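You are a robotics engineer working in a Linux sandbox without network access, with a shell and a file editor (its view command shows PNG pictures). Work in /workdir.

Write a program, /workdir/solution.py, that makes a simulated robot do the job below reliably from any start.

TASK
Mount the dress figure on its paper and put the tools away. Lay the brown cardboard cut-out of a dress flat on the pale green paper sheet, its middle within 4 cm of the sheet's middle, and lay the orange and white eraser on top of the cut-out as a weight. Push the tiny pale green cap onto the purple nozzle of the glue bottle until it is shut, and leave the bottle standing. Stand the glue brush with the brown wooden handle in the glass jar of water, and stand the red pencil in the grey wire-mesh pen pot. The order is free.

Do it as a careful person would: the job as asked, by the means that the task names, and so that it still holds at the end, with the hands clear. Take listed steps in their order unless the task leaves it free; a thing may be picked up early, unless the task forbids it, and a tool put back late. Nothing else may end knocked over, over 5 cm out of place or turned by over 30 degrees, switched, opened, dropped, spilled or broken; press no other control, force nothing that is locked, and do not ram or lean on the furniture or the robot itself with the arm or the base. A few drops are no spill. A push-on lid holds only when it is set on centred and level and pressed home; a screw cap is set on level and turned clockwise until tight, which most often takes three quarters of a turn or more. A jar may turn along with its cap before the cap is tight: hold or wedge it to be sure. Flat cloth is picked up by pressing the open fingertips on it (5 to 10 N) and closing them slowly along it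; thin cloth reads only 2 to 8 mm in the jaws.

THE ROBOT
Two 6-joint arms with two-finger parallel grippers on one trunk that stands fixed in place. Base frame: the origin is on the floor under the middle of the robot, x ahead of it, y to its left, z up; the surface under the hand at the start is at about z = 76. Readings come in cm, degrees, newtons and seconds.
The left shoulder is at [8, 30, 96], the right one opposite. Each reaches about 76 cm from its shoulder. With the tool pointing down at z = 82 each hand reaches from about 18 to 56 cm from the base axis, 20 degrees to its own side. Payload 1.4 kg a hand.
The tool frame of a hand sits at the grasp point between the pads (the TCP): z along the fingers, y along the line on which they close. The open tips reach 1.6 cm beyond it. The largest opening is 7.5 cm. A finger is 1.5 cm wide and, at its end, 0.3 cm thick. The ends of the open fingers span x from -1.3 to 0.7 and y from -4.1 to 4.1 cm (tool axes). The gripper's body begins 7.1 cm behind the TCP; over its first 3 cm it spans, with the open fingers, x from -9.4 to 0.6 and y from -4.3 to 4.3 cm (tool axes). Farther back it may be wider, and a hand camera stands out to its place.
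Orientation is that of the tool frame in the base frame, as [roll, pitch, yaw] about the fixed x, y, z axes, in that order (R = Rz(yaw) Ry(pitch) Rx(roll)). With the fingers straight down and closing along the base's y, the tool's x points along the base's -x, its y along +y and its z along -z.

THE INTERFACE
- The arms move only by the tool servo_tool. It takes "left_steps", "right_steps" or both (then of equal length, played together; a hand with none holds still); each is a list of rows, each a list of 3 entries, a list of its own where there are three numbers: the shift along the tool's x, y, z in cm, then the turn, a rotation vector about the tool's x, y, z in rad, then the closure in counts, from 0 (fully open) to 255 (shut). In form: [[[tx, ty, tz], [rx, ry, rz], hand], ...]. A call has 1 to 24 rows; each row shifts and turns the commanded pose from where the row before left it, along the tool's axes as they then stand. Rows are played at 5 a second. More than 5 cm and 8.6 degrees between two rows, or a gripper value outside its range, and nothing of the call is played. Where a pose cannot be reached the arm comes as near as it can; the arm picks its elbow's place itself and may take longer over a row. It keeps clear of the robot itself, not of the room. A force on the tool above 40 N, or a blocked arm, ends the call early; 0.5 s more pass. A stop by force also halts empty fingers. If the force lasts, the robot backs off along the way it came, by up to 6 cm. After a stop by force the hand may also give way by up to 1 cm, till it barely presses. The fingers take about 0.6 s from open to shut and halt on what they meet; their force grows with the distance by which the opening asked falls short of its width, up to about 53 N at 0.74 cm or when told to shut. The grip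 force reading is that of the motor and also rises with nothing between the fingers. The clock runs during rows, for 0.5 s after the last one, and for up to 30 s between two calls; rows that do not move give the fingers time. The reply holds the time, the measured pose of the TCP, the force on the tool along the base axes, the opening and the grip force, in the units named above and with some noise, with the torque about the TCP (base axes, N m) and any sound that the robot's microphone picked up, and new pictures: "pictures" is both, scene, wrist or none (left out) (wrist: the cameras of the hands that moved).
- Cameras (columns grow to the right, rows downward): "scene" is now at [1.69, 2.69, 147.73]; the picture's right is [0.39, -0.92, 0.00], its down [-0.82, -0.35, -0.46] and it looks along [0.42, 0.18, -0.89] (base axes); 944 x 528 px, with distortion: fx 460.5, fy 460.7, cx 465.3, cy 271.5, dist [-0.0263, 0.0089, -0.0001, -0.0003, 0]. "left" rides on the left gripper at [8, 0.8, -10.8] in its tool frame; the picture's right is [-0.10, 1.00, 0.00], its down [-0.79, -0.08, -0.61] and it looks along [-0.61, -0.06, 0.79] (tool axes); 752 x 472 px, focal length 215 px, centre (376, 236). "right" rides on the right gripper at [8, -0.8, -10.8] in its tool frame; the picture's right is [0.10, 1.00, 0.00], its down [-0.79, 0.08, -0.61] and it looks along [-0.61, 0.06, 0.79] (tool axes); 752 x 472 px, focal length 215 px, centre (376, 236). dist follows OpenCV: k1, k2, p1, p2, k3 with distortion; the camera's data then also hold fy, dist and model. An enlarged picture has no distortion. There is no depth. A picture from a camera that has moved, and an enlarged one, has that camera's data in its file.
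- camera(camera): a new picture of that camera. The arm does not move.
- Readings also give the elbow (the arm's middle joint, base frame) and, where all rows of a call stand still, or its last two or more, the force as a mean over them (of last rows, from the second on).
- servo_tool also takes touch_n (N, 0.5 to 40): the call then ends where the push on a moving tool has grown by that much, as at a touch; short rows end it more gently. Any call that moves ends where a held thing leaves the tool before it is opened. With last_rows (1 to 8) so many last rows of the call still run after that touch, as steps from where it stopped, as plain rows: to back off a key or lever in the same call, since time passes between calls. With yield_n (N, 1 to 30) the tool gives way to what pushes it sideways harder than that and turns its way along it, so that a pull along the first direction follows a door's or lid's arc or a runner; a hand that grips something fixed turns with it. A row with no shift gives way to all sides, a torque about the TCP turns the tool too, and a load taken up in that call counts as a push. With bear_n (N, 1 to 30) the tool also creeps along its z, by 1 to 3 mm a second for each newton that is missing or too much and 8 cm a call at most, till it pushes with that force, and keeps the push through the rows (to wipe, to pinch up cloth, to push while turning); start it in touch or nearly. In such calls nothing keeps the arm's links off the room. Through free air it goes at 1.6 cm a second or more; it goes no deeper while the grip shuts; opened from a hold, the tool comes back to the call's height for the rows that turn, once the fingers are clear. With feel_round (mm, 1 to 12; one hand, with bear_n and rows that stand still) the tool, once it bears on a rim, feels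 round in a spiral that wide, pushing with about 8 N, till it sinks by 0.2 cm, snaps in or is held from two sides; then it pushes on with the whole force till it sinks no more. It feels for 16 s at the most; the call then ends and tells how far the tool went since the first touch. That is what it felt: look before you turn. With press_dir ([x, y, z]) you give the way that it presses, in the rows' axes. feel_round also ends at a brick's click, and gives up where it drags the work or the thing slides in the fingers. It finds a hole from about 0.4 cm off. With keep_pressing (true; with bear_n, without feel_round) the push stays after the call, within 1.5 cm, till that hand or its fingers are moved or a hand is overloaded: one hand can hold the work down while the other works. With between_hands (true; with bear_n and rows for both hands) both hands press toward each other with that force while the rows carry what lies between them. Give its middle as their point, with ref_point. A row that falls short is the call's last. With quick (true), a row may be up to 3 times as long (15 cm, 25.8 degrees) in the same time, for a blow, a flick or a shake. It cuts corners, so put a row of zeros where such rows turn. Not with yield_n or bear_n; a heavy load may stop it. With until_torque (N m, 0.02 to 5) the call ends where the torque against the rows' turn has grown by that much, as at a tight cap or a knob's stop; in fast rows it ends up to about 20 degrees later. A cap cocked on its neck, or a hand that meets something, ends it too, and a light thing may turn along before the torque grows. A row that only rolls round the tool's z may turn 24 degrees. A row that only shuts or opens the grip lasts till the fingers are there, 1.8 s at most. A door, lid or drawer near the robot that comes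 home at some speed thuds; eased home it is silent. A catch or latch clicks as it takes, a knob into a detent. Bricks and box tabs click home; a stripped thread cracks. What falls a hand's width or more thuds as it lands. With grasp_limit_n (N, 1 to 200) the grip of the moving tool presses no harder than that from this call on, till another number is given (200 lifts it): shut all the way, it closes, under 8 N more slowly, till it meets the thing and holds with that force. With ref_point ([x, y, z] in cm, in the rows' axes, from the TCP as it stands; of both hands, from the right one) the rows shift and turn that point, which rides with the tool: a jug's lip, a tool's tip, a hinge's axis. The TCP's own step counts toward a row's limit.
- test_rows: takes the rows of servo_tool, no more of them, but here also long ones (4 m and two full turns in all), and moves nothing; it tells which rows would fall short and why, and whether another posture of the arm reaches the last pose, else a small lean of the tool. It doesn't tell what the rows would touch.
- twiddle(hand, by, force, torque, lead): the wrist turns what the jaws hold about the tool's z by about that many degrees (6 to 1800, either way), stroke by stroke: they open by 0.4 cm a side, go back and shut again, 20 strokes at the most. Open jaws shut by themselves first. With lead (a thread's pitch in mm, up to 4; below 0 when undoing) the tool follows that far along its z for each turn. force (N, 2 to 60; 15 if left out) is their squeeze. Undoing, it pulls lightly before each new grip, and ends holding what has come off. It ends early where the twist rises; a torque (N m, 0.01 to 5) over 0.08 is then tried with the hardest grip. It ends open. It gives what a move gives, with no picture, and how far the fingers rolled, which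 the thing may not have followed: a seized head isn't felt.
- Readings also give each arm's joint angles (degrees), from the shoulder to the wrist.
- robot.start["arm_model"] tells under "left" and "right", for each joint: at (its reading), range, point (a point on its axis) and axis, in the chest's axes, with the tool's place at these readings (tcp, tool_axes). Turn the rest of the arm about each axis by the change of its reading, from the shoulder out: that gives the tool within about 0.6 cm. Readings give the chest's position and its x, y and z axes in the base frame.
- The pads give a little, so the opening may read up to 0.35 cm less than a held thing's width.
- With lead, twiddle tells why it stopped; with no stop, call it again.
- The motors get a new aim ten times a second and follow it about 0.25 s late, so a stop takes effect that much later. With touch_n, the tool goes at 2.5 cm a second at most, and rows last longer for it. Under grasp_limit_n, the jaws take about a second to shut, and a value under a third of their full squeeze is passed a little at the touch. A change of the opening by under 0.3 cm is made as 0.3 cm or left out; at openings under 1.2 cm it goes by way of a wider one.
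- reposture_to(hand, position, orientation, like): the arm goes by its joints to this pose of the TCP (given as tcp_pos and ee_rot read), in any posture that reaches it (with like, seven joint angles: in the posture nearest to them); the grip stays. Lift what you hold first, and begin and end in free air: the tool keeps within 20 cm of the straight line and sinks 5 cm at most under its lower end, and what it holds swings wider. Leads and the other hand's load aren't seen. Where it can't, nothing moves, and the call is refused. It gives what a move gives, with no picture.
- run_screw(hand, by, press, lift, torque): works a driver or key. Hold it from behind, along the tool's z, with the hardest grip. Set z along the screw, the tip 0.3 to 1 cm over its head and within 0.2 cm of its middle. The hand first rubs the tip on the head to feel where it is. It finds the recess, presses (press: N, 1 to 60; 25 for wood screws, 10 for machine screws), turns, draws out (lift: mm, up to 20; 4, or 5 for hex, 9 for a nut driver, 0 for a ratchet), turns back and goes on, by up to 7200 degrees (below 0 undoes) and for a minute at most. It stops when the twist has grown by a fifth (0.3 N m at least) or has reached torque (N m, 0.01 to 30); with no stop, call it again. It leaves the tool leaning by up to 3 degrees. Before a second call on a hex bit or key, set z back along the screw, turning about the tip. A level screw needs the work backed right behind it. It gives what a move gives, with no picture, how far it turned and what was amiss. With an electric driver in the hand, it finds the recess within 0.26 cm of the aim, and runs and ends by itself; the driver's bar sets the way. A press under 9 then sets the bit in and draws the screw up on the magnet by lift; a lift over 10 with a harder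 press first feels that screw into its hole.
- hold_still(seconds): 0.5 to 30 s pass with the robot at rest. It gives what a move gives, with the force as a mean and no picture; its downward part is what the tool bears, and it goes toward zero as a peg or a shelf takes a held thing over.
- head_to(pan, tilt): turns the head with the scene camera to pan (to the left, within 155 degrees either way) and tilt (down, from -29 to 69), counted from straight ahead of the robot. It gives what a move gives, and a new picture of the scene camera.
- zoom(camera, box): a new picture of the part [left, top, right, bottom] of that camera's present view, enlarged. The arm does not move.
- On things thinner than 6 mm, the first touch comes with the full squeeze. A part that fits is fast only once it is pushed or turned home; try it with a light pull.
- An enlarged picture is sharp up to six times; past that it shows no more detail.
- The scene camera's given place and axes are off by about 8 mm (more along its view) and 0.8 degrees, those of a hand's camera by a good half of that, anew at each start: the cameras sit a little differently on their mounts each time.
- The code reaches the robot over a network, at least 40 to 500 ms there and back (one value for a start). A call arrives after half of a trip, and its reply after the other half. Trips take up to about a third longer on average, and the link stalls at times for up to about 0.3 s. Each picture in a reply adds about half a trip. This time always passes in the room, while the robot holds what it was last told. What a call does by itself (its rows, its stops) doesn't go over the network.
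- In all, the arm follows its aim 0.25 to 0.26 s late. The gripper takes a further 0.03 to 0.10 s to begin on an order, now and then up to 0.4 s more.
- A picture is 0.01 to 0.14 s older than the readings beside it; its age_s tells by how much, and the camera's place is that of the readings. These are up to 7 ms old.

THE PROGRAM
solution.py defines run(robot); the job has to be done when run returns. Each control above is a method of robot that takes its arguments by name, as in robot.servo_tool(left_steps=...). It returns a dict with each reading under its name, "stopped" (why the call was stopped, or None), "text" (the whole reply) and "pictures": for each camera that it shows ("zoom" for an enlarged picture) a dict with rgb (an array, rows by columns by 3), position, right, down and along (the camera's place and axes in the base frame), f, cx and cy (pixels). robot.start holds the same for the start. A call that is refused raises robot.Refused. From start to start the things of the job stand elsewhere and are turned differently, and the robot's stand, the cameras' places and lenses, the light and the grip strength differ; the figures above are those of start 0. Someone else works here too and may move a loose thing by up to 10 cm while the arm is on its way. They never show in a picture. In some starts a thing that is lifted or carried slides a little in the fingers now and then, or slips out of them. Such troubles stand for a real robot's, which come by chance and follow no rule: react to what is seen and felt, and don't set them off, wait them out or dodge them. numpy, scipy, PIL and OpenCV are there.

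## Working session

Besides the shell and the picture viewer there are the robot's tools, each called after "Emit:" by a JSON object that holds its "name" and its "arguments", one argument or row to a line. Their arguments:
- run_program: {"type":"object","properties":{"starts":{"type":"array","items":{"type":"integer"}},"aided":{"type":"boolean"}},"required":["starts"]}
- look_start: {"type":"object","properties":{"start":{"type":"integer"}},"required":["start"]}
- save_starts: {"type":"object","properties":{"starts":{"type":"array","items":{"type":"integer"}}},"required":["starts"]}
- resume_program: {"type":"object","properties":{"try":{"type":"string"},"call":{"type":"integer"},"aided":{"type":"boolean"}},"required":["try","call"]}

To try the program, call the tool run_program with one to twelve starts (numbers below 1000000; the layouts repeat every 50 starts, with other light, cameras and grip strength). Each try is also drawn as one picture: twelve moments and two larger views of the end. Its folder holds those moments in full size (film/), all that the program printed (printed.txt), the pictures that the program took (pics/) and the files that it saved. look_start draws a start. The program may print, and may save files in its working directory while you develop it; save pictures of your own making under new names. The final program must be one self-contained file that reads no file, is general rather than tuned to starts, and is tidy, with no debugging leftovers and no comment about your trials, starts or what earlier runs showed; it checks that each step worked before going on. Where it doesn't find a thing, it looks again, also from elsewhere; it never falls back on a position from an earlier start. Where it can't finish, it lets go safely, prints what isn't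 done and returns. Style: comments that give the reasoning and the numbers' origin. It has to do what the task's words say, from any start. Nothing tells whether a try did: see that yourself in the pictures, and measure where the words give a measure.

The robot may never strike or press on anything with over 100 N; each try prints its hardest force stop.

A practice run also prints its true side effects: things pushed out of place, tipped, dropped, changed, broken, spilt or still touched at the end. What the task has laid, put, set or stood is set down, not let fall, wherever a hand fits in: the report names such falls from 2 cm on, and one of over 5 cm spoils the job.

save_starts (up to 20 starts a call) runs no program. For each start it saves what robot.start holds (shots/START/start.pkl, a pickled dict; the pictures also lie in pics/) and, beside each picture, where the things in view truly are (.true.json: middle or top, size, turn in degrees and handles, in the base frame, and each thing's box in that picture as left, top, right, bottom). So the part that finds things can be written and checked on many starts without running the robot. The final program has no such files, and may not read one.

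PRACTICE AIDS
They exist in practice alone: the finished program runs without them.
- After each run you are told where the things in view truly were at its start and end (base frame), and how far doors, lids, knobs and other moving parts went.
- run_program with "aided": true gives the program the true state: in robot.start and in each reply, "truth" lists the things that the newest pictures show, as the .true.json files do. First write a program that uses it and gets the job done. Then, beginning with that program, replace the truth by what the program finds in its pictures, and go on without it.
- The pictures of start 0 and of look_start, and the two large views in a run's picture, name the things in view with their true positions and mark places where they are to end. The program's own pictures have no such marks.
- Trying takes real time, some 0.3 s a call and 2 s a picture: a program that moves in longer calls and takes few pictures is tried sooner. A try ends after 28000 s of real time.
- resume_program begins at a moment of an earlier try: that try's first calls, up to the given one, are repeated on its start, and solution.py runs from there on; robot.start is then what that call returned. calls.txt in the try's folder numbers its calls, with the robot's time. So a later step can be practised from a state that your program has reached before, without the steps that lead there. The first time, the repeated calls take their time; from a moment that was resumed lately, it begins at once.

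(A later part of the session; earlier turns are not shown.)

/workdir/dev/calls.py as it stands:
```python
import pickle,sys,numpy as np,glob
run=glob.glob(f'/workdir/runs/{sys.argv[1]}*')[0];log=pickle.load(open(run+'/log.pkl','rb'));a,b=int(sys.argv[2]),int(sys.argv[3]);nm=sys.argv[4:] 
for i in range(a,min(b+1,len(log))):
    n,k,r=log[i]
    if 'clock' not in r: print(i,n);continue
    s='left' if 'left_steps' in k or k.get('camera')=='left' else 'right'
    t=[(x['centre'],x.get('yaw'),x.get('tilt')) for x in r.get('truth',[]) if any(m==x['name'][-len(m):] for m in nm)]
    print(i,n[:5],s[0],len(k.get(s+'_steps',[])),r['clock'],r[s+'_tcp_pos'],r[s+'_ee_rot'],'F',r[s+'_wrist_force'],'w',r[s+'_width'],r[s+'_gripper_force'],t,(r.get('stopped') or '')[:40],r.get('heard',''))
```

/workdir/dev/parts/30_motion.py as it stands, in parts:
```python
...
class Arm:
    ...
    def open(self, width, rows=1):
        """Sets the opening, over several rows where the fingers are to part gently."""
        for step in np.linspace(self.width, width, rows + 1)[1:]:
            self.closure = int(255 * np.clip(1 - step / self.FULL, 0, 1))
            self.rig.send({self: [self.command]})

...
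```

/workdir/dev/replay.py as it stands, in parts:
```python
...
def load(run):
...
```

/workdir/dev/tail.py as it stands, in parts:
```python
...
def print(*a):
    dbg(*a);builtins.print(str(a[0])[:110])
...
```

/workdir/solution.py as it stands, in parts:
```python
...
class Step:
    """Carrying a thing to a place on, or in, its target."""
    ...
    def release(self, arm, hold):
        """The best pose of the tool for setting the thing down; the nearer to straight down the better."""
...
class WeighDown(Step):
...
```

Emit:
{"name": "run_program", "arguments": {
  "starts": [579,629,429,479],
  "aided": true
}}

```text
start 579: the program ran to its end; ended at 226 s after 102 calls; force stops 0; side effects: none; picture: runs/070_start579/film.png
truly, at the start (base frame, cm): cardboard dress cut-out middle [21.9, -42.9, 76.2], turned -147.0 degrees; green paper sheet middle [12.0, -21.9, 76.2], its own corners [[14.6, -3.9, 76.1], [-5.7, -25.4, 77.0], [9.6, -39.7, 77.4], [29.9, -18.4, 76.1]], 100% lying open; eraser middle [40.4, -49.0, 76.6], turned -130.0 degrees; glue bottle middle [37.8, -8.1, 82.4], turned -159.0 degrees; glue brush middle [59.8, 1.2, 76.6], turned 61.0 degrees; brush water jar middle [32.0, -26.7, 80.4], turned -57.0 degrees; pencil middle [39.7, 2.6, 76.4], turned 120.0 degrees; pen pot middle [43.7, -36.1, 80.9], turned 39.0 degrees; glue bottle cap middle [30.4, -9.2, 77.1], turned -135.0 degrees; cardboard base middle [63.5, 28.2, 76.5], turned -45.0 degrees; photo frame middle [70.1, -25.5, 76.5], turned -135.0 degrees; masking tape roll middle [67.2, -10.6, 76.9], turned -135.0 degrees; printer print key middle [77.2, -47.7, 79.1], slid to -0.0 (shut 0.0, open 0.2); printer cord middle [71.1, -58.9, 76.5]; ruler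 middle [29.3, -71.8, 76.1], turned -136.0 degrees; lake photo middle [79.9, 14.1, 76.1], its own corners [[78.0, 19.6, 76.0], [74.1, 14.6, 76.0], [81.8, 8.6, 76.0], [85.7, 13.7, 76.0]], 100% lying open
truly, at the end (base frame, cm): cardboard dress cut-out middle [15.1, -21.6, 76.2], turned 108.0 degrees; green paper sheet middle [11.9, -21.9, 76.1], its own corners [[14.6, -3.9, 76.1], [-5.9, -25.3, 77.0], [9.4, -39.7, 77.4], [29.7, -18.4, 76.2]], 100% lying open; eraser middle [19.1, -20.9, 76.9], turned 5.0 degrees; glue bottle middle [37.8, -8.1, 82.4], turned -159.0 degrees; glue brush middle [59.8, 1.2, 76.6], turned 61.0 degrees; brush water jar middle [32.0, -26.7, 80.4], turned -57.0 degrees; pencil middle [39.7, 2.6, 76.4], turned 120.0 degrees; pen pot middle [43.7, -36.1, 80.9], turned 39.0 degrees; rolled paper rose middle [4.2, -71.4, 76.6], turned -135.0 degrees; rolled paper rose middle [-1.1, -67.5, 76.6], turned -135.0 degrees; wooden star middle [9.8, -76.5, 76.2], turned -125.0 degrees; ruler middle [29.3, -71.8, 76.1], turned -136.0 degrees; rolled paper rose middle [-0.7, -73.5, 76.6], turned -135.0 degrees; wooden star middle [4.9, -79.4, 76.2], turned -95.0 degrees; hot glue gun middle [34.3, -83.1, 82.0], turned 45.0 degrees; glue gun trigger middle [33.2, -84.2, 81.2], slid to -0.0 (shut 0.0, open 1.1)
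truly, parts that move: printer print key slides from 0 (shut) to 2 (open) mm: -0 at the start, -0 to -0 on the way, -0 at the end; printer power key slides from 0 (shut) to 2 (open) mm: -0 at the start, -0 to -0 on the way, -0 at the end; printer lid turns from 0 (shut) to 105 (open) degrees: -0 at the start, -0 to -0 on the way, -0 at the end; glue gun switch slides from 0 (shut) to 7 (open) mm: 0 at the start, 0 to 0 on the way, 0 at the end; glue gun trigger slides from 0 (shut) to 11 (open) mm: -0 at the start, -0 to -0 on the way, -0 at the end; glue gun stand turns from 0 (shut) to 95 (open) degrees: 0.2 at the start, 0.2 to 0.2 on the way, 0.2 at the end
Done: all five steps are checked.

start 629: the program ran to its end; ended at 255 s after 105 calls; force stops 0; side effects: none; picture: runs/070_start629/film.png
truly, at the start (base frame, cm): cardboard dress cut-out middle [21.9, -42.9, 76.2], turned -147.0 degrees; green paper sheet middle [12.0, -21.9, 76.2], its own corners [[14.6, -3.9, 76.1], [-5.7, -25.4, 77.0], [9.6, -39.7, 77.4], [29.9, -18.4, 76.1]], 100% lying open; eraser middle [40.4, -49.0, 76.6], turned -130.0 degrees; glue bottle middle [37.8, -8.1, 82.4], turned -159.0 degrees; glue brush middle [59.8, 1.2, 76.6], turned 61.0 degrees; brush water jar middle [32.0, -26.7, 80.4], turned -57.0 degrees; pencil middle [39.7, 2.6, 76.4], turned 120.0 degrees; pen pot middle [43.7, -36.1, 80.9], turned 39.0 degrees; glue bottle cap middle [30.4, -9.2, 77.1], turned -135.0 degrees; cardboard base middle [63.5, 28.2, 76.5], turned -45.0 degrees; photo frame middle [70.1, -25.5, 76.5], turned -135.0 degrees; masking tape roll middle [67.2, -10.6, 76.9], turned -135.0 degrees; printer print key middle [77.2, -47.7, 79.1], slid to -0.0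 (shut 0.0, open 0.2); printer cord middle [71.1, -58.9, 76.5]; ruler middle [29.3, -71.8, 76.1], turned -136.0 degrees; lake photo middle [79.9, 14.1, 76.1], its own corners [[78.0, 19.6, 76.0], [74.1, 14.6, 76.0], [81.8, 8.6, 76.0], [85.7, 13.7, 76.0]], 100% lying open
truly, at the end (base frame, cm): cardboard dress cut-out middle [15.7, -21.6, 76.2], turned 109.0 degrees; green paper sheet middle [12.1, -21.9, 76.1], its own corners [[14.7, -3.9, 76.1], [-5.7, -25.4, 77.0], [9.6, -39.7, 77.4], [29.9, -18.4, 76.2]], 100% lying open; eraser middle [19.7, -20.5, 76.9], turned 7.0 degrees; glue bottle middle [37.8, -8.1, 82.4], turned -159.0 degrees; glue brush middle [59.8, 1.2, 76.6], turned 61.0 degrees; brush water jar middle [32.0, -26.7, 80.4], turned -57.0 degrees; pencil middle [39.7, 2.6, 76.4], turned 120.0 degrees; pen pot middle [43.7, -36.1, 80.9], turned 39.0 degrees; rolled paper rose middle [4.2, -71.4, 76.6], turned -135.0 degrees; rolled paper rose middle [-1.1, -67.5, 76.6], turned -135.0 degrees; wooden star middle [9.8, -76.5, 76.2], turned -125.0 degrees; ruler middle [29.3, -71.8, 76.1], turned -136.0 degrees; rolled paper rose middle [-0.7, -73.5, 76.6], turned -135.0 degrees; wooden star middle [4.9, -79.4, 76.2], turned -95.0 degrees; glue gun switch middle [33.0, -84.4, 87.0], slid to 0.0 (shut 0.0, open 0.7); glue stick in the gun middle [29.5, -87.9, 87.0], slid to 0.0 (shut 0.0, open 5.2)
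truly, parts that move: printer print key slides from 0 (shut) to 2 (open) mm: -0 at the start, -0 to -0 on the way, -0 at the end; printer power key slides from 0 (shut) to 2 (open) mm: -0 at the start, -0 to -0 on the way, -0 at the end; printer lid turns from 0 (shut) to 105 (open) degrees: -0 at the start, -0 to -0 on the way, -0 at the end; glue gun switch slides from 0 (shut) to 7 (open) mm: 0 at the start, 0 to 0 on the way, 0 at the end; glue stick in the gun slides from 0 (shut) to 52 (open) mm: 0 at the start, 0 to 0 on the way, 0 at the end; glue gun stand turns from 0 (shut) to 95 (open) degrees: 0.2 at the start, 0.2 to 0.2 on the way, 0.2 at the end; glue gun trigger slides from 0 (shut) to 11 (open) mm: -0 at the start, -0 to -0 on the way, -0 at the end
Looking again: the eraser lies otherwise than planned for
Done: all five steps are checked.

start 429: the program ran to its end; ended at 257 s after 115 calls; force stops 0; side effects: none; picture: runs/070_start429/film.png
truly, at the start (base frame, cm): cardboard dress cut-out middle [21.9, -42.9, 76.2], turned -147.0 degrees; green paper sheet middle [12.0, -21.9, 76.2], its own corners [[14.6, -3.9, 76.1], [-5.7, -25.4, 77.0], [9.6, -39.7, 77.4], [29.9, -18.4, 76.1]], 100% lying open; eraser middle [40.4, -49.0, 76.6], turned -130.0 degrees; glue bottle middle [37.8, -8.1, 82.4], turned -159.0 degrees; glue brush middle [59.8, 1.2, 76.6], turned 61.0 degrees; brush water jar middle [32.0, -26.7, 80.4], turned -57.0 degrees; pencil middle [39.7, 2.6, 76.4], turned 120.0 degrees; pen pot middle [43.7, -36.1, 80.9], turned 39.0 degrees; glue bottle cap middle [30.4, -9.2, 77.1], turned -135.0 degrees; cardboard base middle [63.5, 28.2, 76.5], turned -45.0 degrees; photo frame middle [70.1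, -25.5, 76.5], turned -135.0 degrees; masking tape roll middle [67.2, -10.6, 76.9], turned -135.0 degrees; printer print key middle [77.2, -47.7, 79.1], slid to -0.0 (shut 0.0, open 0.2); printer cord middle [71.1, -58.9, 76.5]; ruler middle [29.3, -71.8, 76.1], turned -136.0 degrees; lake photo middle [79.9, 14.1, 76.1], its own corners [[78.0, 19.6, 76.0], [74.1, 14.6, 76.0], [81.8, 8.6, 76.0], [85.7, 13.7, 76.0]], 100% lying open
truly, at the end (base frame, cm): cardboard dress cut-out middle [15.1, -22.0, 76.2], turned 112.0 degrees; green paper sheet middle [12.1, -21.9, 76.1], its own corners [[14.7, -3.9, 76.1], [-5.7, -25.3, 77.0], [9.6, -39.7, 77.4], [29.9, -18.4, 76.2]], 100% lying open; eraser middle [18.7, -20.7, 76.9], turned 4.0 degrees; glue bottle middle [37.8, -8.1, 82.4], turned -159.0 degrees; glue brush middle [59.8, 1.2, 76.6], turned 61.0 degrees; brush water jar middle [32.0, -26.7, 80.4], turned -57.0 degrees; pencil middle [39.7, 2.6, 76.4], turned 120.0 degrees; pen pot middle [43.7, -36.1, 80.9], turned 39.0 degrees; rolled paper rose middle [4.2, -71.4, 76.6], turned -135.0 degrees; rolled paper rose middle [-1.1, -67.5, 76.6], turned -135.0 degrees; wooden star middle [9.8, -76.5, 76.2], turned -125.0 degrees; ruler middle [29.3, -71.8, 76.1], turned -136.0 degrees; rolled paper rose middle [-0.7, -73.5, 76.6], turned -135.0 degrees; wooden star middle [4.9, -79.4, 76.2], turned -95.0 degrees; glue gun switch middle [33.0, -84.4, 87.0], slid to 0.0 (shut 0.0, open 0.7); glue stick in the gun middle [29.5, -87.9, 87.0], slid to 0.0 (shut 0.0, open 5.2)
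truly, parts that move: printer print key slides from 0 (shut) to 2 (open) mm: -0 at the start, -0 to -0 on the way, -0 at the end; printer power key slides from 0 (shut) to 2 (open) mm: -0 at the start, -0 to -0 on the way, -0 at the end; printer lid turns from 0 (shut) to 105 (open) degrees: -0 at the start, -0 to -0 on the way, -0 at the end; glue gun switch slides from 0 (shut) to 7 (open) mm: 0 at the start, 0 to 0 on the way, 0 at the end; glue stick in the gun slides from 0 (shut) to 52 (open) mm: 0 at the start, 0 to 0 on the way, 0 at the end; glue gun stand turns from 0 (shut) to 95 (open) degrees: 0.2 at the start, 0.2 to 0.2 on the way, 0.2 at the end; glue gun trigger slides from 0 (shut) to 11 (open) mm: -0 at the start, -0 to -0 on the way, -0 at the end
Looking again: the jaws did not close on the cut-out
Done: all five steps are checked.

start 479: the program ran to its end; ended at 211 s after 96 calls; force stops 0; side effects: none; picture: runs/070_start479/film.png
truly, at the start (base frame, cm): cardboard dress cut-out middle [21.9, -42.9, 76.2], turned -147.0 degrees; green paper sheet middle [12.0, -21.9, 76.2], its own corners [[14.6, -3.9, 76.1], [-5.7, -25.4, 77.0], [9.6, -39.7, 77.4], [29.9, -18.4, 76.1]], 100% lying open; eraser middle [40.4, -49.0, 76.6], turned -130.0 degrees; glue bottle middle [37.8, -8.1, 82.4], turned -159.0 degrees; glue brush middle [59.8, 1.2, 76.6], turned 61.0 degrees; brush water jar middle [32.0, -26.7, 80.4], turned -57.0 degrees; pencil middle [39.7, 2.6, 76.4], turned 120.0 degrees; pen pot middle [43.7, -36.1, 80.9], turned 39.0 degrees; glue bottle cap middle [30.4, -9.2, 77.1], turned -135.0 degrees; cardboard base middle [63.5, 28.2, 76.5], turned -45.0 degrees; photo frame middle [70.1, -25.5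, 76.5], turned -135.0 degrees; masking tape roll middle [67.2, -10.6, 76.9], turned -135.0 degrees; printer print key middle [77.2, -47.7, 79.1], slid to -0.0 (shut 0.0, open 0.2); printer cord middle [71.1, -58.9, 76.5]; ruler middle [29.3, -71.8, 76.1], turned -136.0 degrees; lake photo middle [79.9, 14.1, 76.1], its own corners [[78.0, 19.6, 76.0], [74.1, 14.6, 76.0], [81.8, 8.6, 76.0], [85.7, 13.7, 76.0]], 100% lying open
truly, at the end (base frame, cm): cardboard dress cut-out middle [14.9, -22.0, 76.2], turned 112.0 degrees; green paper sheet middle [12.0, -21.9, 76.1], its own corners [[14.6, -3.9, 76.1], [-5.8, -25.4, 77.0], [9.5, -39.7, 77.4], [29.8, -18.4, 76.2]], 100% lying open; eraser middle [18.4, -21.0, 76.9], turned 7.0 degrees; glue bottle middle [37.8, -8.1, 82.4], turned -159.0 degrees; glue brush middle [59.8, 1.2, 76.6], turned 61.0 degrees; brush water jar middle [32.0, -26.7, 80.4], turned -57.0 degrees; pencil middle [39.7, 2.6, 76.4], turned 120.0 degrees; pen pot middle [43.7, -36.1, 80.9], turned 39.0 degrees; rolled paper rose middle [4.2, -71.4, 76.6], turned -135.0 degrees; rolled paper rose middle [-1.1, -67.5, 76.6], turned -135.0 degrees; wooden star middle [9.8, -76.5, 76.2], turned -125.0 degrees; ruler middle [29.3, -71.8, 76.1], turned -136.0 degrees; rolled paper rose middle [-0.7, -73.5, 76.6], turned -135.0 degrees; wooden star middle [4.9, -79.4, 76.2], turned -95.0 degrees; glue gun switch middle [33.0, -84.4, 87.0], slid to 0.0 (shut 0.0, open 0.7); wooden heart middle [10.2, -82.8, 76.2], turned -170.0 degrees
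truly, parts that move: printer print key slides from 0 (shut) to 2 (open) mm: -0 at the start, -0 to -0 on the way, -0 at the end; printer power key slides from 0 (shut) to 2 (open) mm: -0 at the start, -0 to -0 on the way, -0 at the end; printer lid turns from 0 (shut) to 105 (open) degrees: -0 at the start, -0 to -0 on the way, -0 at the end; glue gun switch slides from 0 (shut) to 7 (open) mm: 0 at the start, 0 to 0 on the way, 0 at the end; glue stick in the gun slides from 0 (shut) to 52 (open) mm: 0 at the start, 0 to 0 on the way, 0 at the end; glue gun stand turns from 0 (shut) to 95 (open) degrees: 0.2 at the start, 0.2 to 0.2 on the way, 0.2 at the end; glue gun trigger slides from 0 (shut) to 11 (open) mm: -0 at the start, -0 to -0 on the way, -0 at the end
Done: all five steps are checked.
```

```bash
cd /workdir; python3 - <<'E'
import pickle,glob
for f in sorted(glob.glob('runs/070*/log.pkl')):
    log=pickle.load(open(f,'rb'))
    print(f,[ (i,[l[l.index('row'):] for l in r['text'].split('\n') if 'out of reach' in l]) for i,(n,k,r) in enumerate(log) if 'out of reach' in r.get('text','')])
E
python3 dev/calls.py 070_start579 84 101 eraser | cut -c1-200; cat runs/070_start629/debug.txt | grep -v spot | cut -c1-220;  cat runs/070_start429/debug.txt | grep -v spot | cut -c1-220
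```

```text
runs/070_start429/log.pkl []
runs/070_start479/log.pkl []
runs/070_start579/log.pkl []
runs/070_start629/log.pkl []
84 servo r 3 187.5 [40.06, -49.77, 78.67] [-175.2, -21.3, 49.3] F [2.3, -3.2, 1.8] w 5.62 0.0 [([40.4, -49.0, 76.6], -130.0, 0)]  
85 servo r 3 188.7 [40.08, -49.72, 78.66] [-175.7, -21.9, 49.2] F [2.7, -3.2, 2.6] w 5.62 0.2 [([40.4, -49.0, 76.6], -130.0, 0)]  
86 servo r 3 190.0 [39.98, -49.81, 78.63] [-176.4, -22.1, 49.3] F [1.6, -2.2, 1.7] w 5.62 0.0 [([40.4, -49.0, 76.6], -130.0, 0)]  
87 servo r 4 193.8 [39.97, -49.73, 78.45] [-176.4, -22.0, 49.3] F [-2.1, 2.1, 1.1] w 2.22 10.1 [([40.3, -48.9, 76.6], -131.0, 2)]  
88 servo r 7 195.8 [39.99, -49.65, 82.56] [-173.6, -21.0, 48.6] F [0.3, -0.9, -2.7] w 2.22 10.1 [([40.2, -49.0, 80.7], -130.0, 4)]  
89 servo r 21 201.6 [29.67, -30.5, 92.18] [-177.3, -13.9, 120.6] F [0.6, -1.4, -0.3] w 2.22 9.4 [([30.0, -31.1, 90.9], -59.0, 6)]  
90 servo r 21 206.4 [23.44, -20.9, 93.9] [-173.0, -15.0, -138.6] F [4.6, 2.3, 0.2] w 2.22 9.7 [([24.4, -21.8, 92.9], 43.0, 5)]  
91 servo r 20 211.0 [17.95, -19.49, 79.52] [-175.2, -18.2, -172.4] F [2.5, 1.0, -0.8] w 2.22 9.2 [([18.9, -20.9, 78.5], 9.0, 3)]  
92 camera
93 servo r 3 212.4 [17.78, -19.81, 78.7] [-174.9, -18.7, -172.5] F [-1.1, -0.8, 2.1] w 2.22 10.0 [([18.7, -21.0, 77.7], 9.0, 3)]  
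94 servo r 4 213.8 [17.9, -19.68, 78.04] [-175.2, -18.6, -172.7] F [-3.0, -0.5, 1.1] w 2.22 9.4 [([18.8, -20.9, 77.1], 9.0, 3)]  
95 servo r 3 215.1 [18.1, -19.63, 78.19] [-174.9, -18.5, -172.5] F [-1.2, -0.4, 0.4] w 2.22 9.3 [([19.1, -20.9, 77.2], 9.0, 3)]  
96 camera
97 servo r 1 216.1 [18.07, -19.72, 78.22] [-174.9, -18.7, -172.5] F [-1.5, -0.6, 0.4] w 2.92 0.1 [([19.1, -20.9, 76.9], 5.0, 0)]  
98 servo r 1 217.1 [18.06, -19.7, 78.22] [-174.9, -18.7, -172.5] F [0.0, 0.0, -0.4] w 3.63 0.1 [([19.1, -20.9, 76.9], 5.0, 0)]  
99 servo r 7 219.1 [17.82, -19.85, 78.74] [-175.1, -18.3, -172.6] F [0.9, 1.6, -2.0] w 3.63 0.1 [([19.1, -20.9, 76.9], 5.0, 0)]  
100 servo r 4 220.5 [17.81, -19.83, 80.67] [-175.1, -18.2, -172.4] F [-0.1, 0.0, -2.1] w 3.63 0.0 [([19.1, -20.9, 76.9], 5.0, 0)]  
101 servo r 22 225.8 [13.69, -59.78, 99.09] [-179.9, -0.2, 105.2] F [-0.4, 4.0, -0.9] w 3.63 0.1 [([19.1, -20.9, 76.9], 5.0, 0)]  
26  plan MountFigure cut-out inf None
26  plan SetAside cut-out 8.4 right
29   measure cut-out True
34 lifted cut-out r tilt10 w3.04 bel [ 20.22 -42.99  78.08] true ([22.0, -42.8, 78.1], -147.0, 1) tgt None
36 over cut-out r tilt10 w3.04 bel [ 49.94 -24.04  80.05] true ([51.6, -24.1, 80.4], 31.0, 0) tgt None
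43   lift_off [ 48.14 -21.16  77.78]
50  plan MountFigure cut-out 7.8 right
50  plan SetAside cut-out 7.7 right
53   measure cut-out True
59 lifted cut-out r tilt10 w1.22 bel [ 49.76 -23.89  80.69] true ([51.3, -24.1, 80.7], 30.0, 0) tgt (array([ 10.81, -21.41,  76.  ]), ([12.0, -21.9, 76.2], None, None))
61    remains sheet nan
61   measure sheet False
61 over cut-out r tilt10 w1.22 bel [ 13.37 -21.4   78.41] true ([15.5, -21.6, 78.5], 109.0, 1) tgt (array([ 10.81, -21.41,  76.  ]), ([12.0, -21.9, 76.2], None, None))
64    remains sheet nan
70  plan WeighDown eraser 7.5 right
70  plan SetAside eraser 7.6 right
74   measure eraser True
83 lifted eraser r tilt22 w2.27 bel [ 38.99 -48.26  80.61] true ([40.2, -49.1, 80.7], -130.0, 1) tgt (array([ 13.79, -21.26,  76.05]), ([15.5, -21.6, 76.3], 110.0, 0))
86   measure cut-out True
86 over eraser r tilt23 w2.24 bel [ 16.39 -20.38  78.44] true ([19.3, -20.4, 78.8], 9.0, 2) tgt (array([ 13.75, -21.33,  76.05]), ([15.5, -21.6, 76.3], 110.0, 0))
89    remains cut-out nan
95  drag eraser 6.9 left [[ 2.99 10.21 -0.02]]
95  plan WeighDown eraser 12.9 left
100   measure eraser True
100 Looking again: the eraser lies otherwise than planned for
105 Done: all five steps are checked.
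105 peak MB 330
26  plan MountFigure cut-out inf None
26  plan SetAside cut-out 8.1 right
29   measure cut-out True
34 Looking again: the jaws did not close on the cut-out
39  plan MountFigure cut-out inf None
39  plan SetAside cut-out 8.1 right
42   measure cut-out True
47 lifted cut-out r tilt10 w3.08 bel [ 19.45 -49.45  77.87] true ([21.1, -49.0, 77.9], -147.0, 0) tgt None
49 over cut-out r tilt10 w3.04 bel [ 54.18 -24.07  80.05] true ([55.3, -23.7, 80.5], 0.0, 1) tgt None
56   lift_off [ 53.77 -20.76  77.94]
63  plan MountFigure cut-out 7.9 right
63  plan SetAside cut-out 7.9 right
66   measure cut-out True
74 lifted cut-out r tilt10 w1.22 bel [ 53.59 -23.68  80.2 ] true ([54.8, -23.6, 80.1], 1.0, 1) tgt (array([ 10.56, -21.94,  76.  ]), ([12.0, -21.9, 76.2], None, None))
78    remains sheet nan
78   measure sheet False
78 over cut-out r tilt9 w1.22 bel [ 13.16 -22.01  78.33] true ([15.0, -22.1, 78.3], 111.0, 1) tgt (array([ 10.56, -21.94,  76.  ]), ([12.0, -21.9, 76.2], None, None))
81    remains sheet nan
87  plan WeighDown eraser 9.0 right
87  plan SetAside eraser 9.1 right
91   measure eraser True
100 lifted eraser r tilt22 w2.24 bel [ 39.3  -48.44  80.59] true ([40.4, -48.5, 80.7], -145.0, 4) tgt (array([ 13.39, -21.79,  76.05]), ([15.0, -22.0, 76.3], 111.0, 1))
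105    remains cut-out nan
105   measure cut-out False
105 over eraser r tilt21 w2.17 bel [ 15.96 -21.04  78.47] true ([18.3, -20.9, 78.7], 4.0, 5) tgt (array([ 13.39, -21.79,  76.05]), ([15.0, -22.0, 76.3], 111.0, 1))
109    remains cut-out nan
115 Done: all five steps are checked.
115 peak MB 330
```

```bash
cd /workdir; cat >> solution.py <<'E'
def _rel(s,arm,hold):
    t=Step.release(s,arm,hold);t.p=t.p-[1.0,0,0];return t
WeighDown.release=_rel
E
```

```text
(no output)
```

Emit:
{"name": "run_program", "arguments": {
  "starts": [579,479],
  "aided": true
}}

```text
start 579: the program ran to its end; ended at 269 s after 121 calls; force stops 0; side effects: none; picture: runs/071_start579/film.png
truly, at the start (base frame, cm): cardboard dress cut-out middle [21.9, -42.9, 76.2], turned -147.0 degrees; green paper sheet middle [12.0, -21.9, 76.2], its own corners [[14.6, -3.9, 76.1], [-5.7, -25.4, 77.0], [9.6, -39.7, 77.4], [29.9, -18.4, 76.1]], 100% lying open; eraser middle [40.4, -49.0, 76.6], turned -130.0 degrees; glue bottle middle [37.8, -8.1, 82.4], turned -159.0 degrees; glue brush middle [59.8, 1.2, 76.6], turned 61.0 degrees; brush water jar middle [32.0, -26.7, 80.4], turned -57.0 degrees; pencil middle [39.7, 2.6, 76.4], turned 120.0 degrees; pen pot middle [43.7, -36.1, 80.9], turned 39.0 degrees; glue bottle cap middle [30.4, -9.2, 77.1], turned -135.0 degrees; cardboard base middle [63.5, 28.2, 76.5], turned -45.0 degrees; photo frame middle [70.1, -25.5, 76.5], turned -135.0 degrees; masking tape roll middle [67.2, -10.6, 76.9], turned -135.0 degrees; printer print key middle [77.2, -47.7, 79.1], slid to -0.0 (shut 0.0, open 0.2); printer cord middle [71.1, -58.9, 76.5]; ruler middle [29.3, -71.8, 76.1], turned -136.0 degrees; lake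 photo middle [79.9, 14.1, 76.1], its own corners [[78.0, 19.6, 76.0], [74.1, 14.6, 76.0], [81.8, 8.6, 76.0], [85.7, 13.7, 76.0]], 100% lying open
truly, at the end (base frame, cm): cardboard dress cut-out middle [15.0, -22.1, 76.2], turned 110.0 degrees; green paper sheet middle [12.0, -21.9, 76.1], its own corners [[14.6, -3.9, 76.1], [-5.7, -25.4, 77.0], [9.6, -39.7, 77.4], [29.9, -18.4, 76.2]], 100% lying open; eraser middle [18.5, -20.7, 76.9], turned 13.0 degrees; glue bottle middle [37.8, -8.1, 82.4], turned -159.0 degrees; glue brush middle [59.8, 1.2, 76.6], turned 61.0 degrees; brush water jar middle [32.0, -26.7, 80.4], turned -57.0 degrees; pencil middle [39.7, 2.6, 76.4], turned 120.0 degrees; pen pot middle [43.7, -36.1, 80.9], turned 39.0 degrees; rolled paper rose middle [4.2, -71.4, 76.6], turned -135.0 degrees; rolled paper rose middle [-1.1, -67.5, 76.6], turned -135.0 degrees; wooden star middle [9.8, -76.5, 76.2], turned -125.0 degrees; ruler middle [29.3, -71.8, 76.1], turned -136.0 degrees; rolled paper rose middle [-0.7, -73.5, 76.6], turned -135.0 degrees; wooden star middle [4.9, -79.4, 76.2], turned -95.0 degrees; hot glue gun middle [34.3, -83.1, 82.0], turned 45.0 degrees; glue gun trigger middle [33.2, -84.2, 81.2], slid to -0.0 (shut 0.0, open 1.1)
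truly, parts that move: printer print key slides from 0 (shut) to 2 (open) mm: -0 at the start, -0 to -0 on the way, -0 at the end; printer power key slides from 0 (shut) to 2 (open) mm: -0 at the start, -0 to -0 on the way, -0 at the end; printer lid turns from 0 (shut) to 105 (open) degrees: -0 at the start, -0 to -0 on the way, -0 at the end; glue gun switch slides from 0 (shut) to 7 (open) mm: 0 at the start, 0 to 0 on the way, 0 at the end; glue gun trigger slides from 0 (shut) to 11 (open) mm: -0 at the start, -0 to -0 on the way, -0 at the end; glue gun stand turns from 0 (shut) to 95 (open) degrees: 0.2 at the start, 0.2 to 0.2 on the way, 0.2 at the end
Looking again: the eraser lies otherwise than planned for
Done: all five steps are checked.

start 479: the program ran to its end; ended at 332 s after 159 calls; force stops 0; side effects: eraser tipped; picture: runs/071_start479/film.png
truly, at the start (base frame, cm): cardboard dress cut-out middle [21.9, -42.9, 76.2], turned -147.0 degrees; green paper sheet middle [12.0, -21.9, 76.2], its own corners [[14.6, -3.9, 76.1], [-5.7, -25.4, 77.0], [9.6, -39.7, 77.4], [29.9, -18.4, 76.1]], 100% lying open; eraser middle [40.4, -49.0, 76.6], turned -130.0 degrees; glue bottle middle [37.8, -8.1, 82.4], turned -159.0 degrees; glue brush middle [59.8, 1.2, 76.6], turned 61.0 degrees; brush water jar middle [32.0, -26.7, 80.4], turned -57.0 degrees; pencil middle [39.7, 2.6, 76.4], turned 120.0 degrees; pen pot middle [43.7, -36.1, 80.9], turned 39.0 degrees; glue bottle cap middle [30.4, -9.2, 77.1], turned -135.0 degrees; cardboard base middle [63.5, 28.2, 76.5], turned -45.0 degrees; photo frame middle [70.1, -25.5, 76.5], turned -135.0 degrees; masking tape roll middle [67.2, -10.6, 76.9], turned -135.0 degrees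; printer print key middle [77.2, -47.7, 79.1], slid to -0.0 (shut 0.0, open 0.2); printer cord middle [71.1, -58.9, 76.5]; ruler middle [29.3, -71.8, 76.1], turned -136.0 degrees; lake photo middle [79.9, 14.1, 76.1], its own corners [[78.0, 19.6, 76.0], [74.1, 14.6, 76.0], [81.8, 8.6, 76.0], [85.7, 13.7, 76.0]], 100% lying open
truly, at the end (base frame, cm): cardboard dress cut-out middle [15.3, -23.2, 76.4], turned 112.0 degrees; green paper sheet middle [12.1, -22.4, 76.3], its own corners [[16.9, -4.9, 76.1], [-5.9, -23.7, 76.7], [7.5, -39.9, 76.8], [30.2, -21.2, 76.1]], 100% lying open; eraser middle [16.2, -17.1, 76.6], turned -4.0 degrees; glue bottle middle [37.8, -8.1, 82.4], turned -159.0 degrees; glue brush middle [59.8, 1.2, 76.6], turned 61.0 degrees; brush water jar middle [32.0, -26.7, 80.4], turned -57.0 degrees; pencil middle [39.7, 2.6, 76.4], turned 120.0 degrees; pen pot middle [43.7, -36.1, 80.9], turned 39.0 degrees; rolled paper rose middle [4.2, -71.4, 76.6], turned -135.0 degrees; rolled paper rose middle [-1.1, -67.5, 76.6], turned -135.0 degrees; wooden star middle [9.8, -76.5, 76.2], turned -125.0 degrees; ruler middle [29.3, -71.8, 76.1], turned -136.0 degrees; rolled paper rose middle [-0.7, -73.5, 76.6], turned -135.0 degrees; wooden star middle [4.9, -79.4, 76.2], turned -95.0 degrees; glue gun switch middle [33.0, -84.4, 87.0], slid to 0.0 (shut 0.0, open 0.7); wooden heart middle [10.2, -82.8, 76.2], turned -170.0 degrees
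truly, parts that move: printer print key slides from 0 (shut) to 2 (open) mm: -0 at the start, -0 to -0 on the way, -0 at the end; printer power key slides from 0 (shut) to 2 (open) mm: -0 at the start, -0 to -0 on the way, -0 at the end; printer lid turns from 0 (shut) to 105 (open) degrees: -0 at the start, -0 to -0 on the way, -0 at the end; glue gun switch slides from 0 (shut) to 7 (open) mm: 0 at the start, 0 to 0 on the way, 0 at the end; glue stick in the gun slides from 0 (shut) to 52 (open) mm: 0 at the start, 0 to 0 on the way, 0 at the end; glue gun stand turns from 0 (shut) to 95 (open) degrees: 0.2 at the start, 0.2 to 0.2 on the way, 0.2 at the end; glue gun trigger slides from 0 (shut) to 11 (open) mm: -0 at the start, -0 to -0 on the way, -0 at the end
Looking again: the jaws did not close on the eraser
Not done: lay the cut-out on the sheet; lay the eraser on the cut-out
```

```bash
cd /workdir; python3 - <<'E'
import pickle,glob
for f in sorted(glob.glob('runs/071*/log.pkl')):
    log=pickle.load(open(f,'rb'))
    print(f,[ (i,[l[l.index('row'):] for l in r['text'].split('\n') if 'out of reach' in l]) for i,(n,k,r) in enumerate(log) if 'out of reach' in r.get('text','')])
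E
for s in 579 479; do echo == $s; cat runs/071_start$s/debug.txt | cut -c1-200 | awk '$1>=60'; done
```

```text
runs/071_start479/log.pkl [(84, ["row 19 (row 19: the arm would meet the robot's body; short by 0.6 cm and 0.0 degrees)"]), (111, ["row 3 (row 3: the arm would meet the robot's body; short by 0.4 cm and 1.0 degrees)"])]
runs/071_start579/log.pkl [(88, ["row 20 (row 20: the arm would meet the robot's body; short by 0.5 cm and 0.0 degrees)"]), (89, ["row 1 (row 1: the arm would meet the robot's body; short by 0.3 cm and 0.0 degrees)"]), (90, ["row 1 (row 1: the arm would meet the robot's body; short by 0.4 cm and 1.0 degrees)"]), (92, ["row 2 (row 2: the arm would meet the robot's body; short by 0.5 cm and 0.0 degrees)"]), (94, ["row 1 (row 1: the arm would meet the robot's body; short by 0.7 cm and 1.0 degrees)"]), (95, ["row 1 (row 1: the arm would meet the robot's body; short by 0.6 cm and 1.0 degrees)"]), (96, ["row 1 (row 1: the arm would meet the robot's body; short by 0.7 cm and 1.0 degrees)"])]
== 579
63    remains sheet nan
63   measure sheet False
63 over cut-out r tilt9 w1.25 bel [ 13.16 -21.91  78.22] true ([14.9, -22.0, 78.2], 110.0, 1) tgt (array([ 10.56, -22.03,  76.  ]), ([12.0, -21.9, 76.2], None, None))
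66    remains sheet nan
72    spot cut-out 1 True 0.35/0.37 [ 13.39 -21.92  76.05] ([15.0, -22.1, 76.3], 110.0, 1)
72  plan WeighDown eraser 8.9 right
72  plan SetAside eraser 9.0 right
76    spot eraser hand True 1.00/1.00 [ 39.47 -48.45  76.6 ] ([40.4, -49.0, 76.6], -130.0, 0)
76   measure eraser True
85 lifted eraser r tilt23 w2.15 bel [ 39.29 -48.45  80.51] true ([40.1, -48.9, 80.7], -146.0, 9) tgt (array([ 13.39, -21.92,  76.05]), ([15.0, -22.1, 76.3], 110.0, 1))
93    spot cut-out hand True 0.20/0.15 [ 13.31 -21.73  76.05] ([15.0, -22.1, 76.3], 110.0, 1)
93   measure cut-out True
93 over eraser r tilt24 w2.15 bel [ 16.11 -20.88  78.41] true ([18.6, -20.8, 78.5], 13.0, 8) tgt (array([ 13.31, -21.73,  76.05]), ([15.0, -22.1, 76.3], 110.0, 1))
103    remains cut-out nan
111    spot cut-out 1 True 0.25/0.23 [ 13.46 -22.07  76.05] ([15.0, -22.1, 76.2], 110.0, 0)
111    spot eraser 1 True 0.45/0.38 [ 18.24 -21.02  76.6 ] ([18.5, -20.7, 76.9], 13.0, 0)
111  drag eraser 6.7 left [[ 0.79 10.61 -0.02]]
111  plan WeighDown eraser 15.5 right
116    spot eraser hand True 0.98/0.53 [ 14.69 -23.04  76.6 ] ([18.5, -20.7, 76.9], 13.0, 0)
116   measure eraser True
116 Looking again: the eraser lies otherwise than planned for
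121 Done: all five steps are checked.
121 peak MB 329
== 479
60    remains sheet nan
60   measure sheet False
60 over cut-out r tilt10 w1.22 bel [ 13.59 -21.86  78.35] true ([15.0, -22.0, 78.4], 110.0, 1) tgt (array([ 11.03, -21.84,  76.  ]), ([12.0, -21.9, 76.2], None, None))
63    remains sheet nan
69    spot cut-out 1 True 0.34/0.35 [ 13.78 -21.69  76.05] ([15.0, -21.9, 76.3], 110.0, 1)
69  plan WeighDown eraser 7.6 right
69  plan SetAside eraser 7.6 right
73    spot eraser hand True 1.00/1.00 [ 39.65 -48.58  76.6 ] ([40.4, -49.0, 76.6], -130.0, 0)
73   measure eraser True
81 lifted eraser r tilt22 w2.23 bel [ 39.56 -48.36  80.6 ] true ([40.4, -48.9, 80.7], -130.0, 3) tgt (array([ 13.78, -21.69,  76.05]), ([15.0, -21.9, 76.3], 110.0, 1))
90    spot cut-out hand False 0.10/0.13 [ 13.82 -21.58  76.05] ([15.0, -21.9, 76.3], 110.0, 1)
91    remains cut-out nan
91   measure cut-out False
91 over eraser r tilt21 w2.23 bel [ 16.2  -20.65  78.41] true ([18.5, -20.6, 78.7], 9.0, 2) tgt (array([ 13.78, -21.69,  76.05]), ([15.0, -21.9, 76.3], 110.0, 1))
98    remains cut-out nan
106    spot cut-out 1 True 0.27/0.25 [ 13.63 -21.32  76.05] ([15.1, -21.7, 76.2], 109.0, 0)
106    spot eraser 1 True 0.50/0.42 [ 18.72 -20.83  76.6 ] ([18.9, -20.6, 76.9], 6.0, 0)
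106  plan WeighDown eraser 14.1 right
106  plan SetAside eraser 12.7 left
110    spot eraser hand True 0.41/0.33 [ 19.57 -20.38  76.6 ] ([18.9, -20.6, 76.9], 6.0, 0)
110   measure eraser True
116 Looking again: the jaws did not close on the eraser
123    spot sheet 1 True 0.31/0.30 [ 11.16 -22.28  76.  ] ([12.1, -22.4, 76.3], None, None)
123    spot cut-out 1 False 0.36/0.37 [ 14.04 -23.04  76.05] ([15.3, -23.2, 76.4], 112.0, 2)
123    spot eraser 1 False 0.03/0.03 [ 18.54 -19.68  76.6 ] ([16.2, -17.1, 76.6], -4.0, 180)
141    spot cut-out 11 False 0.20/0.13 [20.83  9.78 76.  ] ([15.3, -23.2, 76.4], 112.0, 2)
141    spot cut-out 11 False 0.31/0.22 [93.99 10.19 76.  ] ([15.3, -23.2, 76.4], 112.0, 2)
141    spot eraser 11 False 0.33/0.24 [ 13.97 -16.68  76.6 ] ([16.2, -17.1, 76.6], -4.0, 180)
159    spot cut-out 11 False 0.17/0.14 [20.86 10.19 76.  ] ([15.3, -23.2, 76.4], 112.0, 2)
159    spot cut-out 11 False 0.30/0.21 [96.5   7.75 76.  ] ([15.3, -23.2, 76.4], 112.0, 2)
159    spot eraser 11 False 0.30/0.23 [ 13.97 -16.88  76.6 ] ([16.2, -17.1, 76.6], -4.0, 180)
159 Not done: lay the cut-out on the sheet; lay the eraser on the cut-out
159 peak MB 328
```

```bash
cd /workdir; cat dev/parts/40_scout.py
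```

```text
# ---------------------------------------------------------------- keeping track of the things

def best_fit(shape, views, guesses, last):
    """Fits each guess (p, R, moves) to the three views that show it best.

    All views vote for the winner; a near tie goes to the one that lies like the `last` attitude.
    Returns its scores, with a loose and with a close outline, and its pose.
    """
    def scores(p, R):
        return np.array([shape.score(view, p, R, shape.step)[0] for view in views])

    def clearest(p, R):
        return [views[k] for k in np.argsort(-scores(p, R))[:3]]

    fits = [(*shape.refine(clearest(p, R), p, R, moves, [shape.step]), moves) for p, R, moves in guesses]
    alike = [0 if last is None else abs(R[:, 0] @ last[:, 0]) for _, R, _ in fits]
    p, R, moves = fits[np.argmax([scores(p, R).sum() for p, R, _ in fits] + 0.05 * np.array(alike))]
    clear, loose = clearest(p, R), np.sort(scores(p, R))[-3:].mean()
    p, R = shape.refine(clear, p, R, moves, [shape.step / 2, shape.step / 4])
    return loose, np.mean([shape.score(view, p, R, shape.step / 2) for view in clear]), p, R


def leanings(stick, views):
    """Guesses for a stick in its vessel: one end on the bottom, the shaft within the rim."""
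    shape, (_, depth, radius) = stick.shape, stick.vessel.shape.bulk[0]
    inner = radius - 0.8
    yaw, back, side, out = grid(YAWS, np.array([-0.5, 0.1, 0.5, 1]) * inner, [-1.5, 0, 1.5], [0, inner / 2, inner])
    foot = apply(turn(2, yaw), np.column_stack([-back, side, np.full(len(yaw), 0.5)]))
    down = unit(foot - out[:, None] * heading(yaw) - depth * UP)
    across = unit(np.cross(UP, down))
    p, R = stick.vessel.p + foot - shape.bulk[0][1] * down, np.stack([down, across, np.cross(down, across)], -1)
    scores = sum(shape.score(view, p, R, shape.step) for view in views)
    return [(p[k], R[k], np.diag([0.3, 0.3, 0, 0.03, 0.03, 0])[[0, 1, 3, 4]]) for k in np.argsort(-scores)[:3]]


class Scout:
    """Looks for the things, and looks again before and after they are handled."""

    # Postures of the right arm, in degrees; the left one mirrors them. Those of the sweep show
    # the table from many sides and turn each joint widely, which the calibration needs.
    RAISED, PARKED = rad([0, 24, 78, 76, 0, 0]), rad([-75, 18, 81, 81, 0, 0])
    SWEEP = rad([[35, 5, 100, 62, 40, 30], [-15, 8, 108, 80, -35, 50], [32, -5, 112, 64, 20, -85],
                 [5, 25, 85, 25, -30, -40], [-5, 50, 30, 80, 5, -70]])
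    AREA = np.array([40.0, 0.0]), 62.0      # a circle round all that the arms reach
    DIM = 0.55                              # with more obscurity, half of a held stick is hidden
    MOVED = 13.0                            # a loose thing may be moved by 10 cm

    def __init__(self, rig, things):
        self.rig, self.things = rig, things
        self.scene, self.sweeps = None, 0

    def posture(self, arm, q):
        return q * ([-1, 1, 1, 1, -1, -1] if arm.side == "left" else 1) + arm.offset

    def park(self):
        """Swings the empty arms out to their sides, clear of each other and of the head's view."""
        for arm in self.rig.arms:
            q = self.posture(arm, self.PARKED)
            if np.abs(arm.q - q).max() > rad(5):
                arm.travel(Space(arm, self.things, arm.width), q)
            if not arm.anchored:
                arm.anchor()

    def sweep(self):
        """Pictures from both hands, taken from farther out each time; it ends with the arms parked."""
        rig, views = self.rig, []

        def go(q):
            rig.send({arm: arm.commands(self.posture(arm, q), 1.0) for arm in rig.arms}, rest=1)

        # Later sweeps keep higher, as a stick may stand in its vessel by then.
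        outward = rad([-12 * (self.sweeps % 3), -6 * min(self.sweeps, 1), 0, 0, 0, 0])
        self.sweeps += 1
        go(self.RAISED)
        for q in self.SWEEP:
            go(q + outward)
            views += [rig.look(arm) for arm in rig.arms]
        go(self.PARKED)
        return views

    def peek(self, arm, point):
        """A picture from low down that shows 10 cm in under the robot's plate, round a point."""
        space = Space(arm, self.things, arm.width)
        q = np.random.default_rng(0).uniform(arm.chain.low, arm.chain.high, (200000, 6))
        p, R = arm.chain.pose(q)
        eye = p + apply(R, arm.mount[0])
        sight = apply(inverse(R @ arm.mount[1]), unit(point - eye))
        under = (PLATE_LEVELS[0] - TABLE) * (eye[:, 0] - EDGE) / np.maximum(eye[:, 2] - PLATE_LEVELS[0], 1)
        good = (under > 10) & (sight[:, 2] > 0.8) & (sight[:, 1] < -0.25)      # the fingers fill the lower half
        q, distance = q[good], norm(point - eye[good])
        cost = np.where(space.gaps(q)[1] > TABLE + 10, distance + 10 * space.strain(q), np.inf)
        if not np.isfinite(cost).any():
            return []
        arm.travel(space, q[cost.argmin()])
        view = self.rig.look(arm)
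        self.park()
        return [view]

    def calibrate(self):
        """Fits arms and cameras to each other, and returns the pictures that it took for that."""
        rig, views = self.rig, []
        for _ in range(3):
            views += self.sweep()
            picture = rig.robot.head_to(pan=0, tilt=58)["pictures"]["scene"]
            scene = rig.view(picture)
            rig.calibration.set_reference(scene, camera_pose(picture))
            if rig.calibration.fit(views) >= 30:        # twice the unknowns of an arm
                self.scene = scene
                return views
        raise Trouble("the cameras' pictures do not agree")

    def review(self):
        """Brings all poses up to date: by the head where that will do, else with the hands' cameras too."""
        views = self.calibrate() if self.scene is None else []
        self.park()
        if not views:
            self.scene = self.rig.look()
        for thing in self.things:
            if thing.p is not None and thing.score(self.scene) < thing.shown - 0.12:
                # From one side, a stick that leans looks like one that lies.
                if not self.spot(thing, [self.scene], [] if thing.vessel else [self.scene], thing.p, self.MOVED):
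                    thing.p = None
        for _ in range(2):
            lost = [thing for thing in self.things if thing.p is None and not thing.fast]
            if lost:
                views = [self.scene] + (views or self.sweep())
                for thing in lost:
                    # A small thing may be hidden from the head, and another's blurred rim would then pass for it.
                    stages = [views] if thing.shape.small else [views[:1], views[1:]]
                    any(self.spot(thing, views, sources, *self.AREA) for sources in stages)
                for thing in lost:
                    if thing.name == "sheet" and thing.p is not None and thing.p[0] < EDGE + 5:
                        low = [view for arm in self.rig.arms for view in self.peek(arm, thing.p)]
                        self.spot(thing, views + low, views[:1] + low, thing.p, self.MOVED)
                views = []
        for thing in self.things:
            if thing.p is not None:
                thing.shown = thing.score(self.scene)

    def guesses(self, thing, shape, views, sources, middle, radius):
        """Likely poses: the last one, or those in its vessel, and what the sources show where nothing else stands."""
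        standing = [other for other in self.things if other is not thing and other.standing]
        found = [(p, R, shape.slides) for view in sources for p, R in shape.search(view, middle, radius)
                 if shape.flat or all(norm(p - other.p) > other.shape.reach for other in standing)]
        if thing.vessel:
            return found + (leanings(thing, views) if thing.vessel.p is not None else [])
        return found + ([(thing.p, thing.R, shape.slides)] if thing.p is not None and shape is thing.shape else [])

    def spot(self, thing, views, *search):
        """Takes over the best fit that is a clear sighting; less will do where the thing is expected."""
        fits = []
        for shape in thing.shapes:
            guesses = self.guesses(thing, shape, views, *search)
            if guesses:
                loose, close, p, R = best_fit(shape, views, guesses, thing.R)
                expected = abs(R[2, 0]) > 0.7 if thing.vessel else thing.p is not None and norm(p - thing.p) < 1.2
                # Over the robot's plate the head sees the table only from 2.5 cm beyond its edge.
                bare = np.mean((p + shape.edges[0].points @ R.T)[:, 0] > EDGE + 2.5)
                share = max(bare, 0.75) if not expected else 0.8 if thing.vessel else 0.65 * max(bare, 0.4)
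                if loose >= share * shape.sure:
                    if shape.symmetry == np.pi and thing.R is not None and R[:, 0] @ thing.R[:, 0] < 0:
                        R = R @ turn(2, np.pi)      # it looks the same, and a planned hold stays good
                    # One picture hardly tells an upright cap from a fallen one, so the last shape has a lead.
                    fits.append((close + 0.05 * (shape is thing.shape), shape, p, R))
        if fits:
            _, thing.shape, thing.p, thing.R = max(fits, key=lambda fit: fit[0])
        return bool(fits)

    def past(self, arm, view):
        """A picture of the head's without the part that the arm covers now."""
        centres, radii = Space(arm, [], arm.width).spheres(arm.q)
        return view.veiled(centres, radii + 1.0)

    def make_way(self, space, near, blindness):
        """Takes the arm to a clear, high posture close to `near`, where `blindness` of the postures is least."""
        q = near + np.random.default_rng(0).normal(0, rad([35, 20, 25, 20, 30, 15]), (2000, 6))
        q = q[np.isfinite(space.strain(q)) & (space.chain.pose(q)[0][:, 0] > 2 * EDGE)]     # clear of the other arm
        low = ramp(space.gaps(q)[1], Space.FLOOR, Space.FLOOR - 5)
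        cost = 8 * blindness(q) + space.strain(q) + 8 * low + 2 * norm(q - near)
        space.arm.travel(space, q[cost.argmin()], 0.7)

    def refind(self, thing, space):
        """Moves the arm out of the way and looks round a thing's last place with the head; tells if it is seen."""
        around = thing.p + np.vstack([reach * heading(YAWS) for reach in (2, 10)])
        self.make_way(space, space.arm.q, lambda q: space.hidden(q, around))
        self.scene, thing.shown = self.past(space.arm, self.rig.look()), np.inf
        return self.spot(thing, [self.scene], [self.scene], thing.p, self.MOVED)

    def remains(self, thing, arm):
        """How much of the outline that the head saw of a thing it sees still; NaN if the arm hides too much."""
        before, now = (thing.score(self.past(arm, view)) for view in (self.scene, self.rig.look()))
        return now / before if before > 0.15 else np.nan

    def measure(self, thing, arm):
        """With the hand above a thing: measures it anew, or at least makes sure that it has stayed.

        A hand's camera sees too little of the sheet, and takes shadows for glass or mesh.
        """
        if thing.shape.edges[0].colour not in ("sheet", "grey"):
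            view, before, small = self.rig.look(arm), thing.p, thing.shape.small
            if small:
                view = self.rig.zoom(view, thing.p + thing.shape.cores[0], 4)
            if self.spot(thing, [view], [view] if small else [], before, 2.5):
                # A glancing view tells the distance badly, as a slight error in height makes a large one there.
                sight = unit(thing.p + thing.shape.cores[0] - view.p)
                level = unit(sight * [1, 1, 0])
                thing.p = thing.p + level * ((before - thing.p) @ level) * ramp(np.arccos(-sight[2]), rad(55), rad(70))
                thing.shown = thing.score(self.scene)
                return True
        return self.remains(thing, arm) > 0.7

    def slid(self, thing, arm, hold):
        """The new hold if a stick has pivoted between the pads or slid along itself, else None.

        The hand's camera lies in the plane of both motions, so the head has to help.
        """
        if not thing.shape.stick or Space(arm, [], arm.width).obscurity(arm.q, hold) > self.DIM:
            return None
        p, R = arm.pose
        # Without enlargement a shaded stick is too thin to show its colour.
        views = self.rig.look(arm), self.past(arm, self.rig.zoom(self.scene, p + R @ hold.p, 12))
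        pivot, shift = grid(rad(np.arange(-45, 46, 1.5)), np.arange(-4, 4.1, 0.5))
        axis, pads = hold.R[:, 0], 0.8 * UP
        holds = Poses(pads + apply(turn(1, pivot), hold.p - pads + np.outer(shift, axis)), turn(1, pivot) @ hold.R)
        places = Poses(p + apply(R, holds.p), R @ holds.R)
        hand, head = (thing.shape.shaft_score(view, places) for view in views)
        scores = head + 0.5 * hand - 0.03 * np.abs(shift)       # only the ends tell a shift, and they are faint
        best = scores.argmax()
        near = np.all([norm(holds.p - hold.p + tip * (holds.R[..., 0] - axis)) < 1.1 for tip in (-9, 9)], 0)
        return holds[best] if head[best] > 0.25 and scores[best] > scores[near].max() + 0.08 else None

    def printed_side(self, eraser):
        """For an eraser on its edge, a direction to the side of its print, whose strokes darken a tenth of the sleeve.

        In the enlargement a stroke is some 3 pixels wide, and at least 8 % less red than the orange round it.
        """
        view = self.rig.zoom(self.scene, eraser.p, 4)
        sleeve = ndimage.binary_erosion(ndimage.binary_closing(view.colour("orange") > 0.5, iterations=6), iterations=8)
        red = np.log(blur(np.float32(view.rgb[..., 0]), 1.2) + 8)
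        strokes = sleeve & (ndimage.grey_closing(red, 13) - red > 0.08)
        return (view.p - eraser.p) * (1 if strokes.sum() > 0.03 * sleeve.sum() else -1)

    def room(self):
        """A function that tells how far points are from anything but bare table, in the head's last picture."""
        x, y = np.meshgrid(np.arange(0, 100, 0.5), np.arange(-80, 80, 0.5))
        bare = sample(self.scene.colour("bare"), self.scene.project(np.stack([x, y, 0 * x + TABLE], -1))) > 0.5
        distance = np.float32(0.5 * ndimage.distance_transform_edt(bare))
        return lambda points: sample(distance, 2 * (points[..., :2] + [0, 80]))
```

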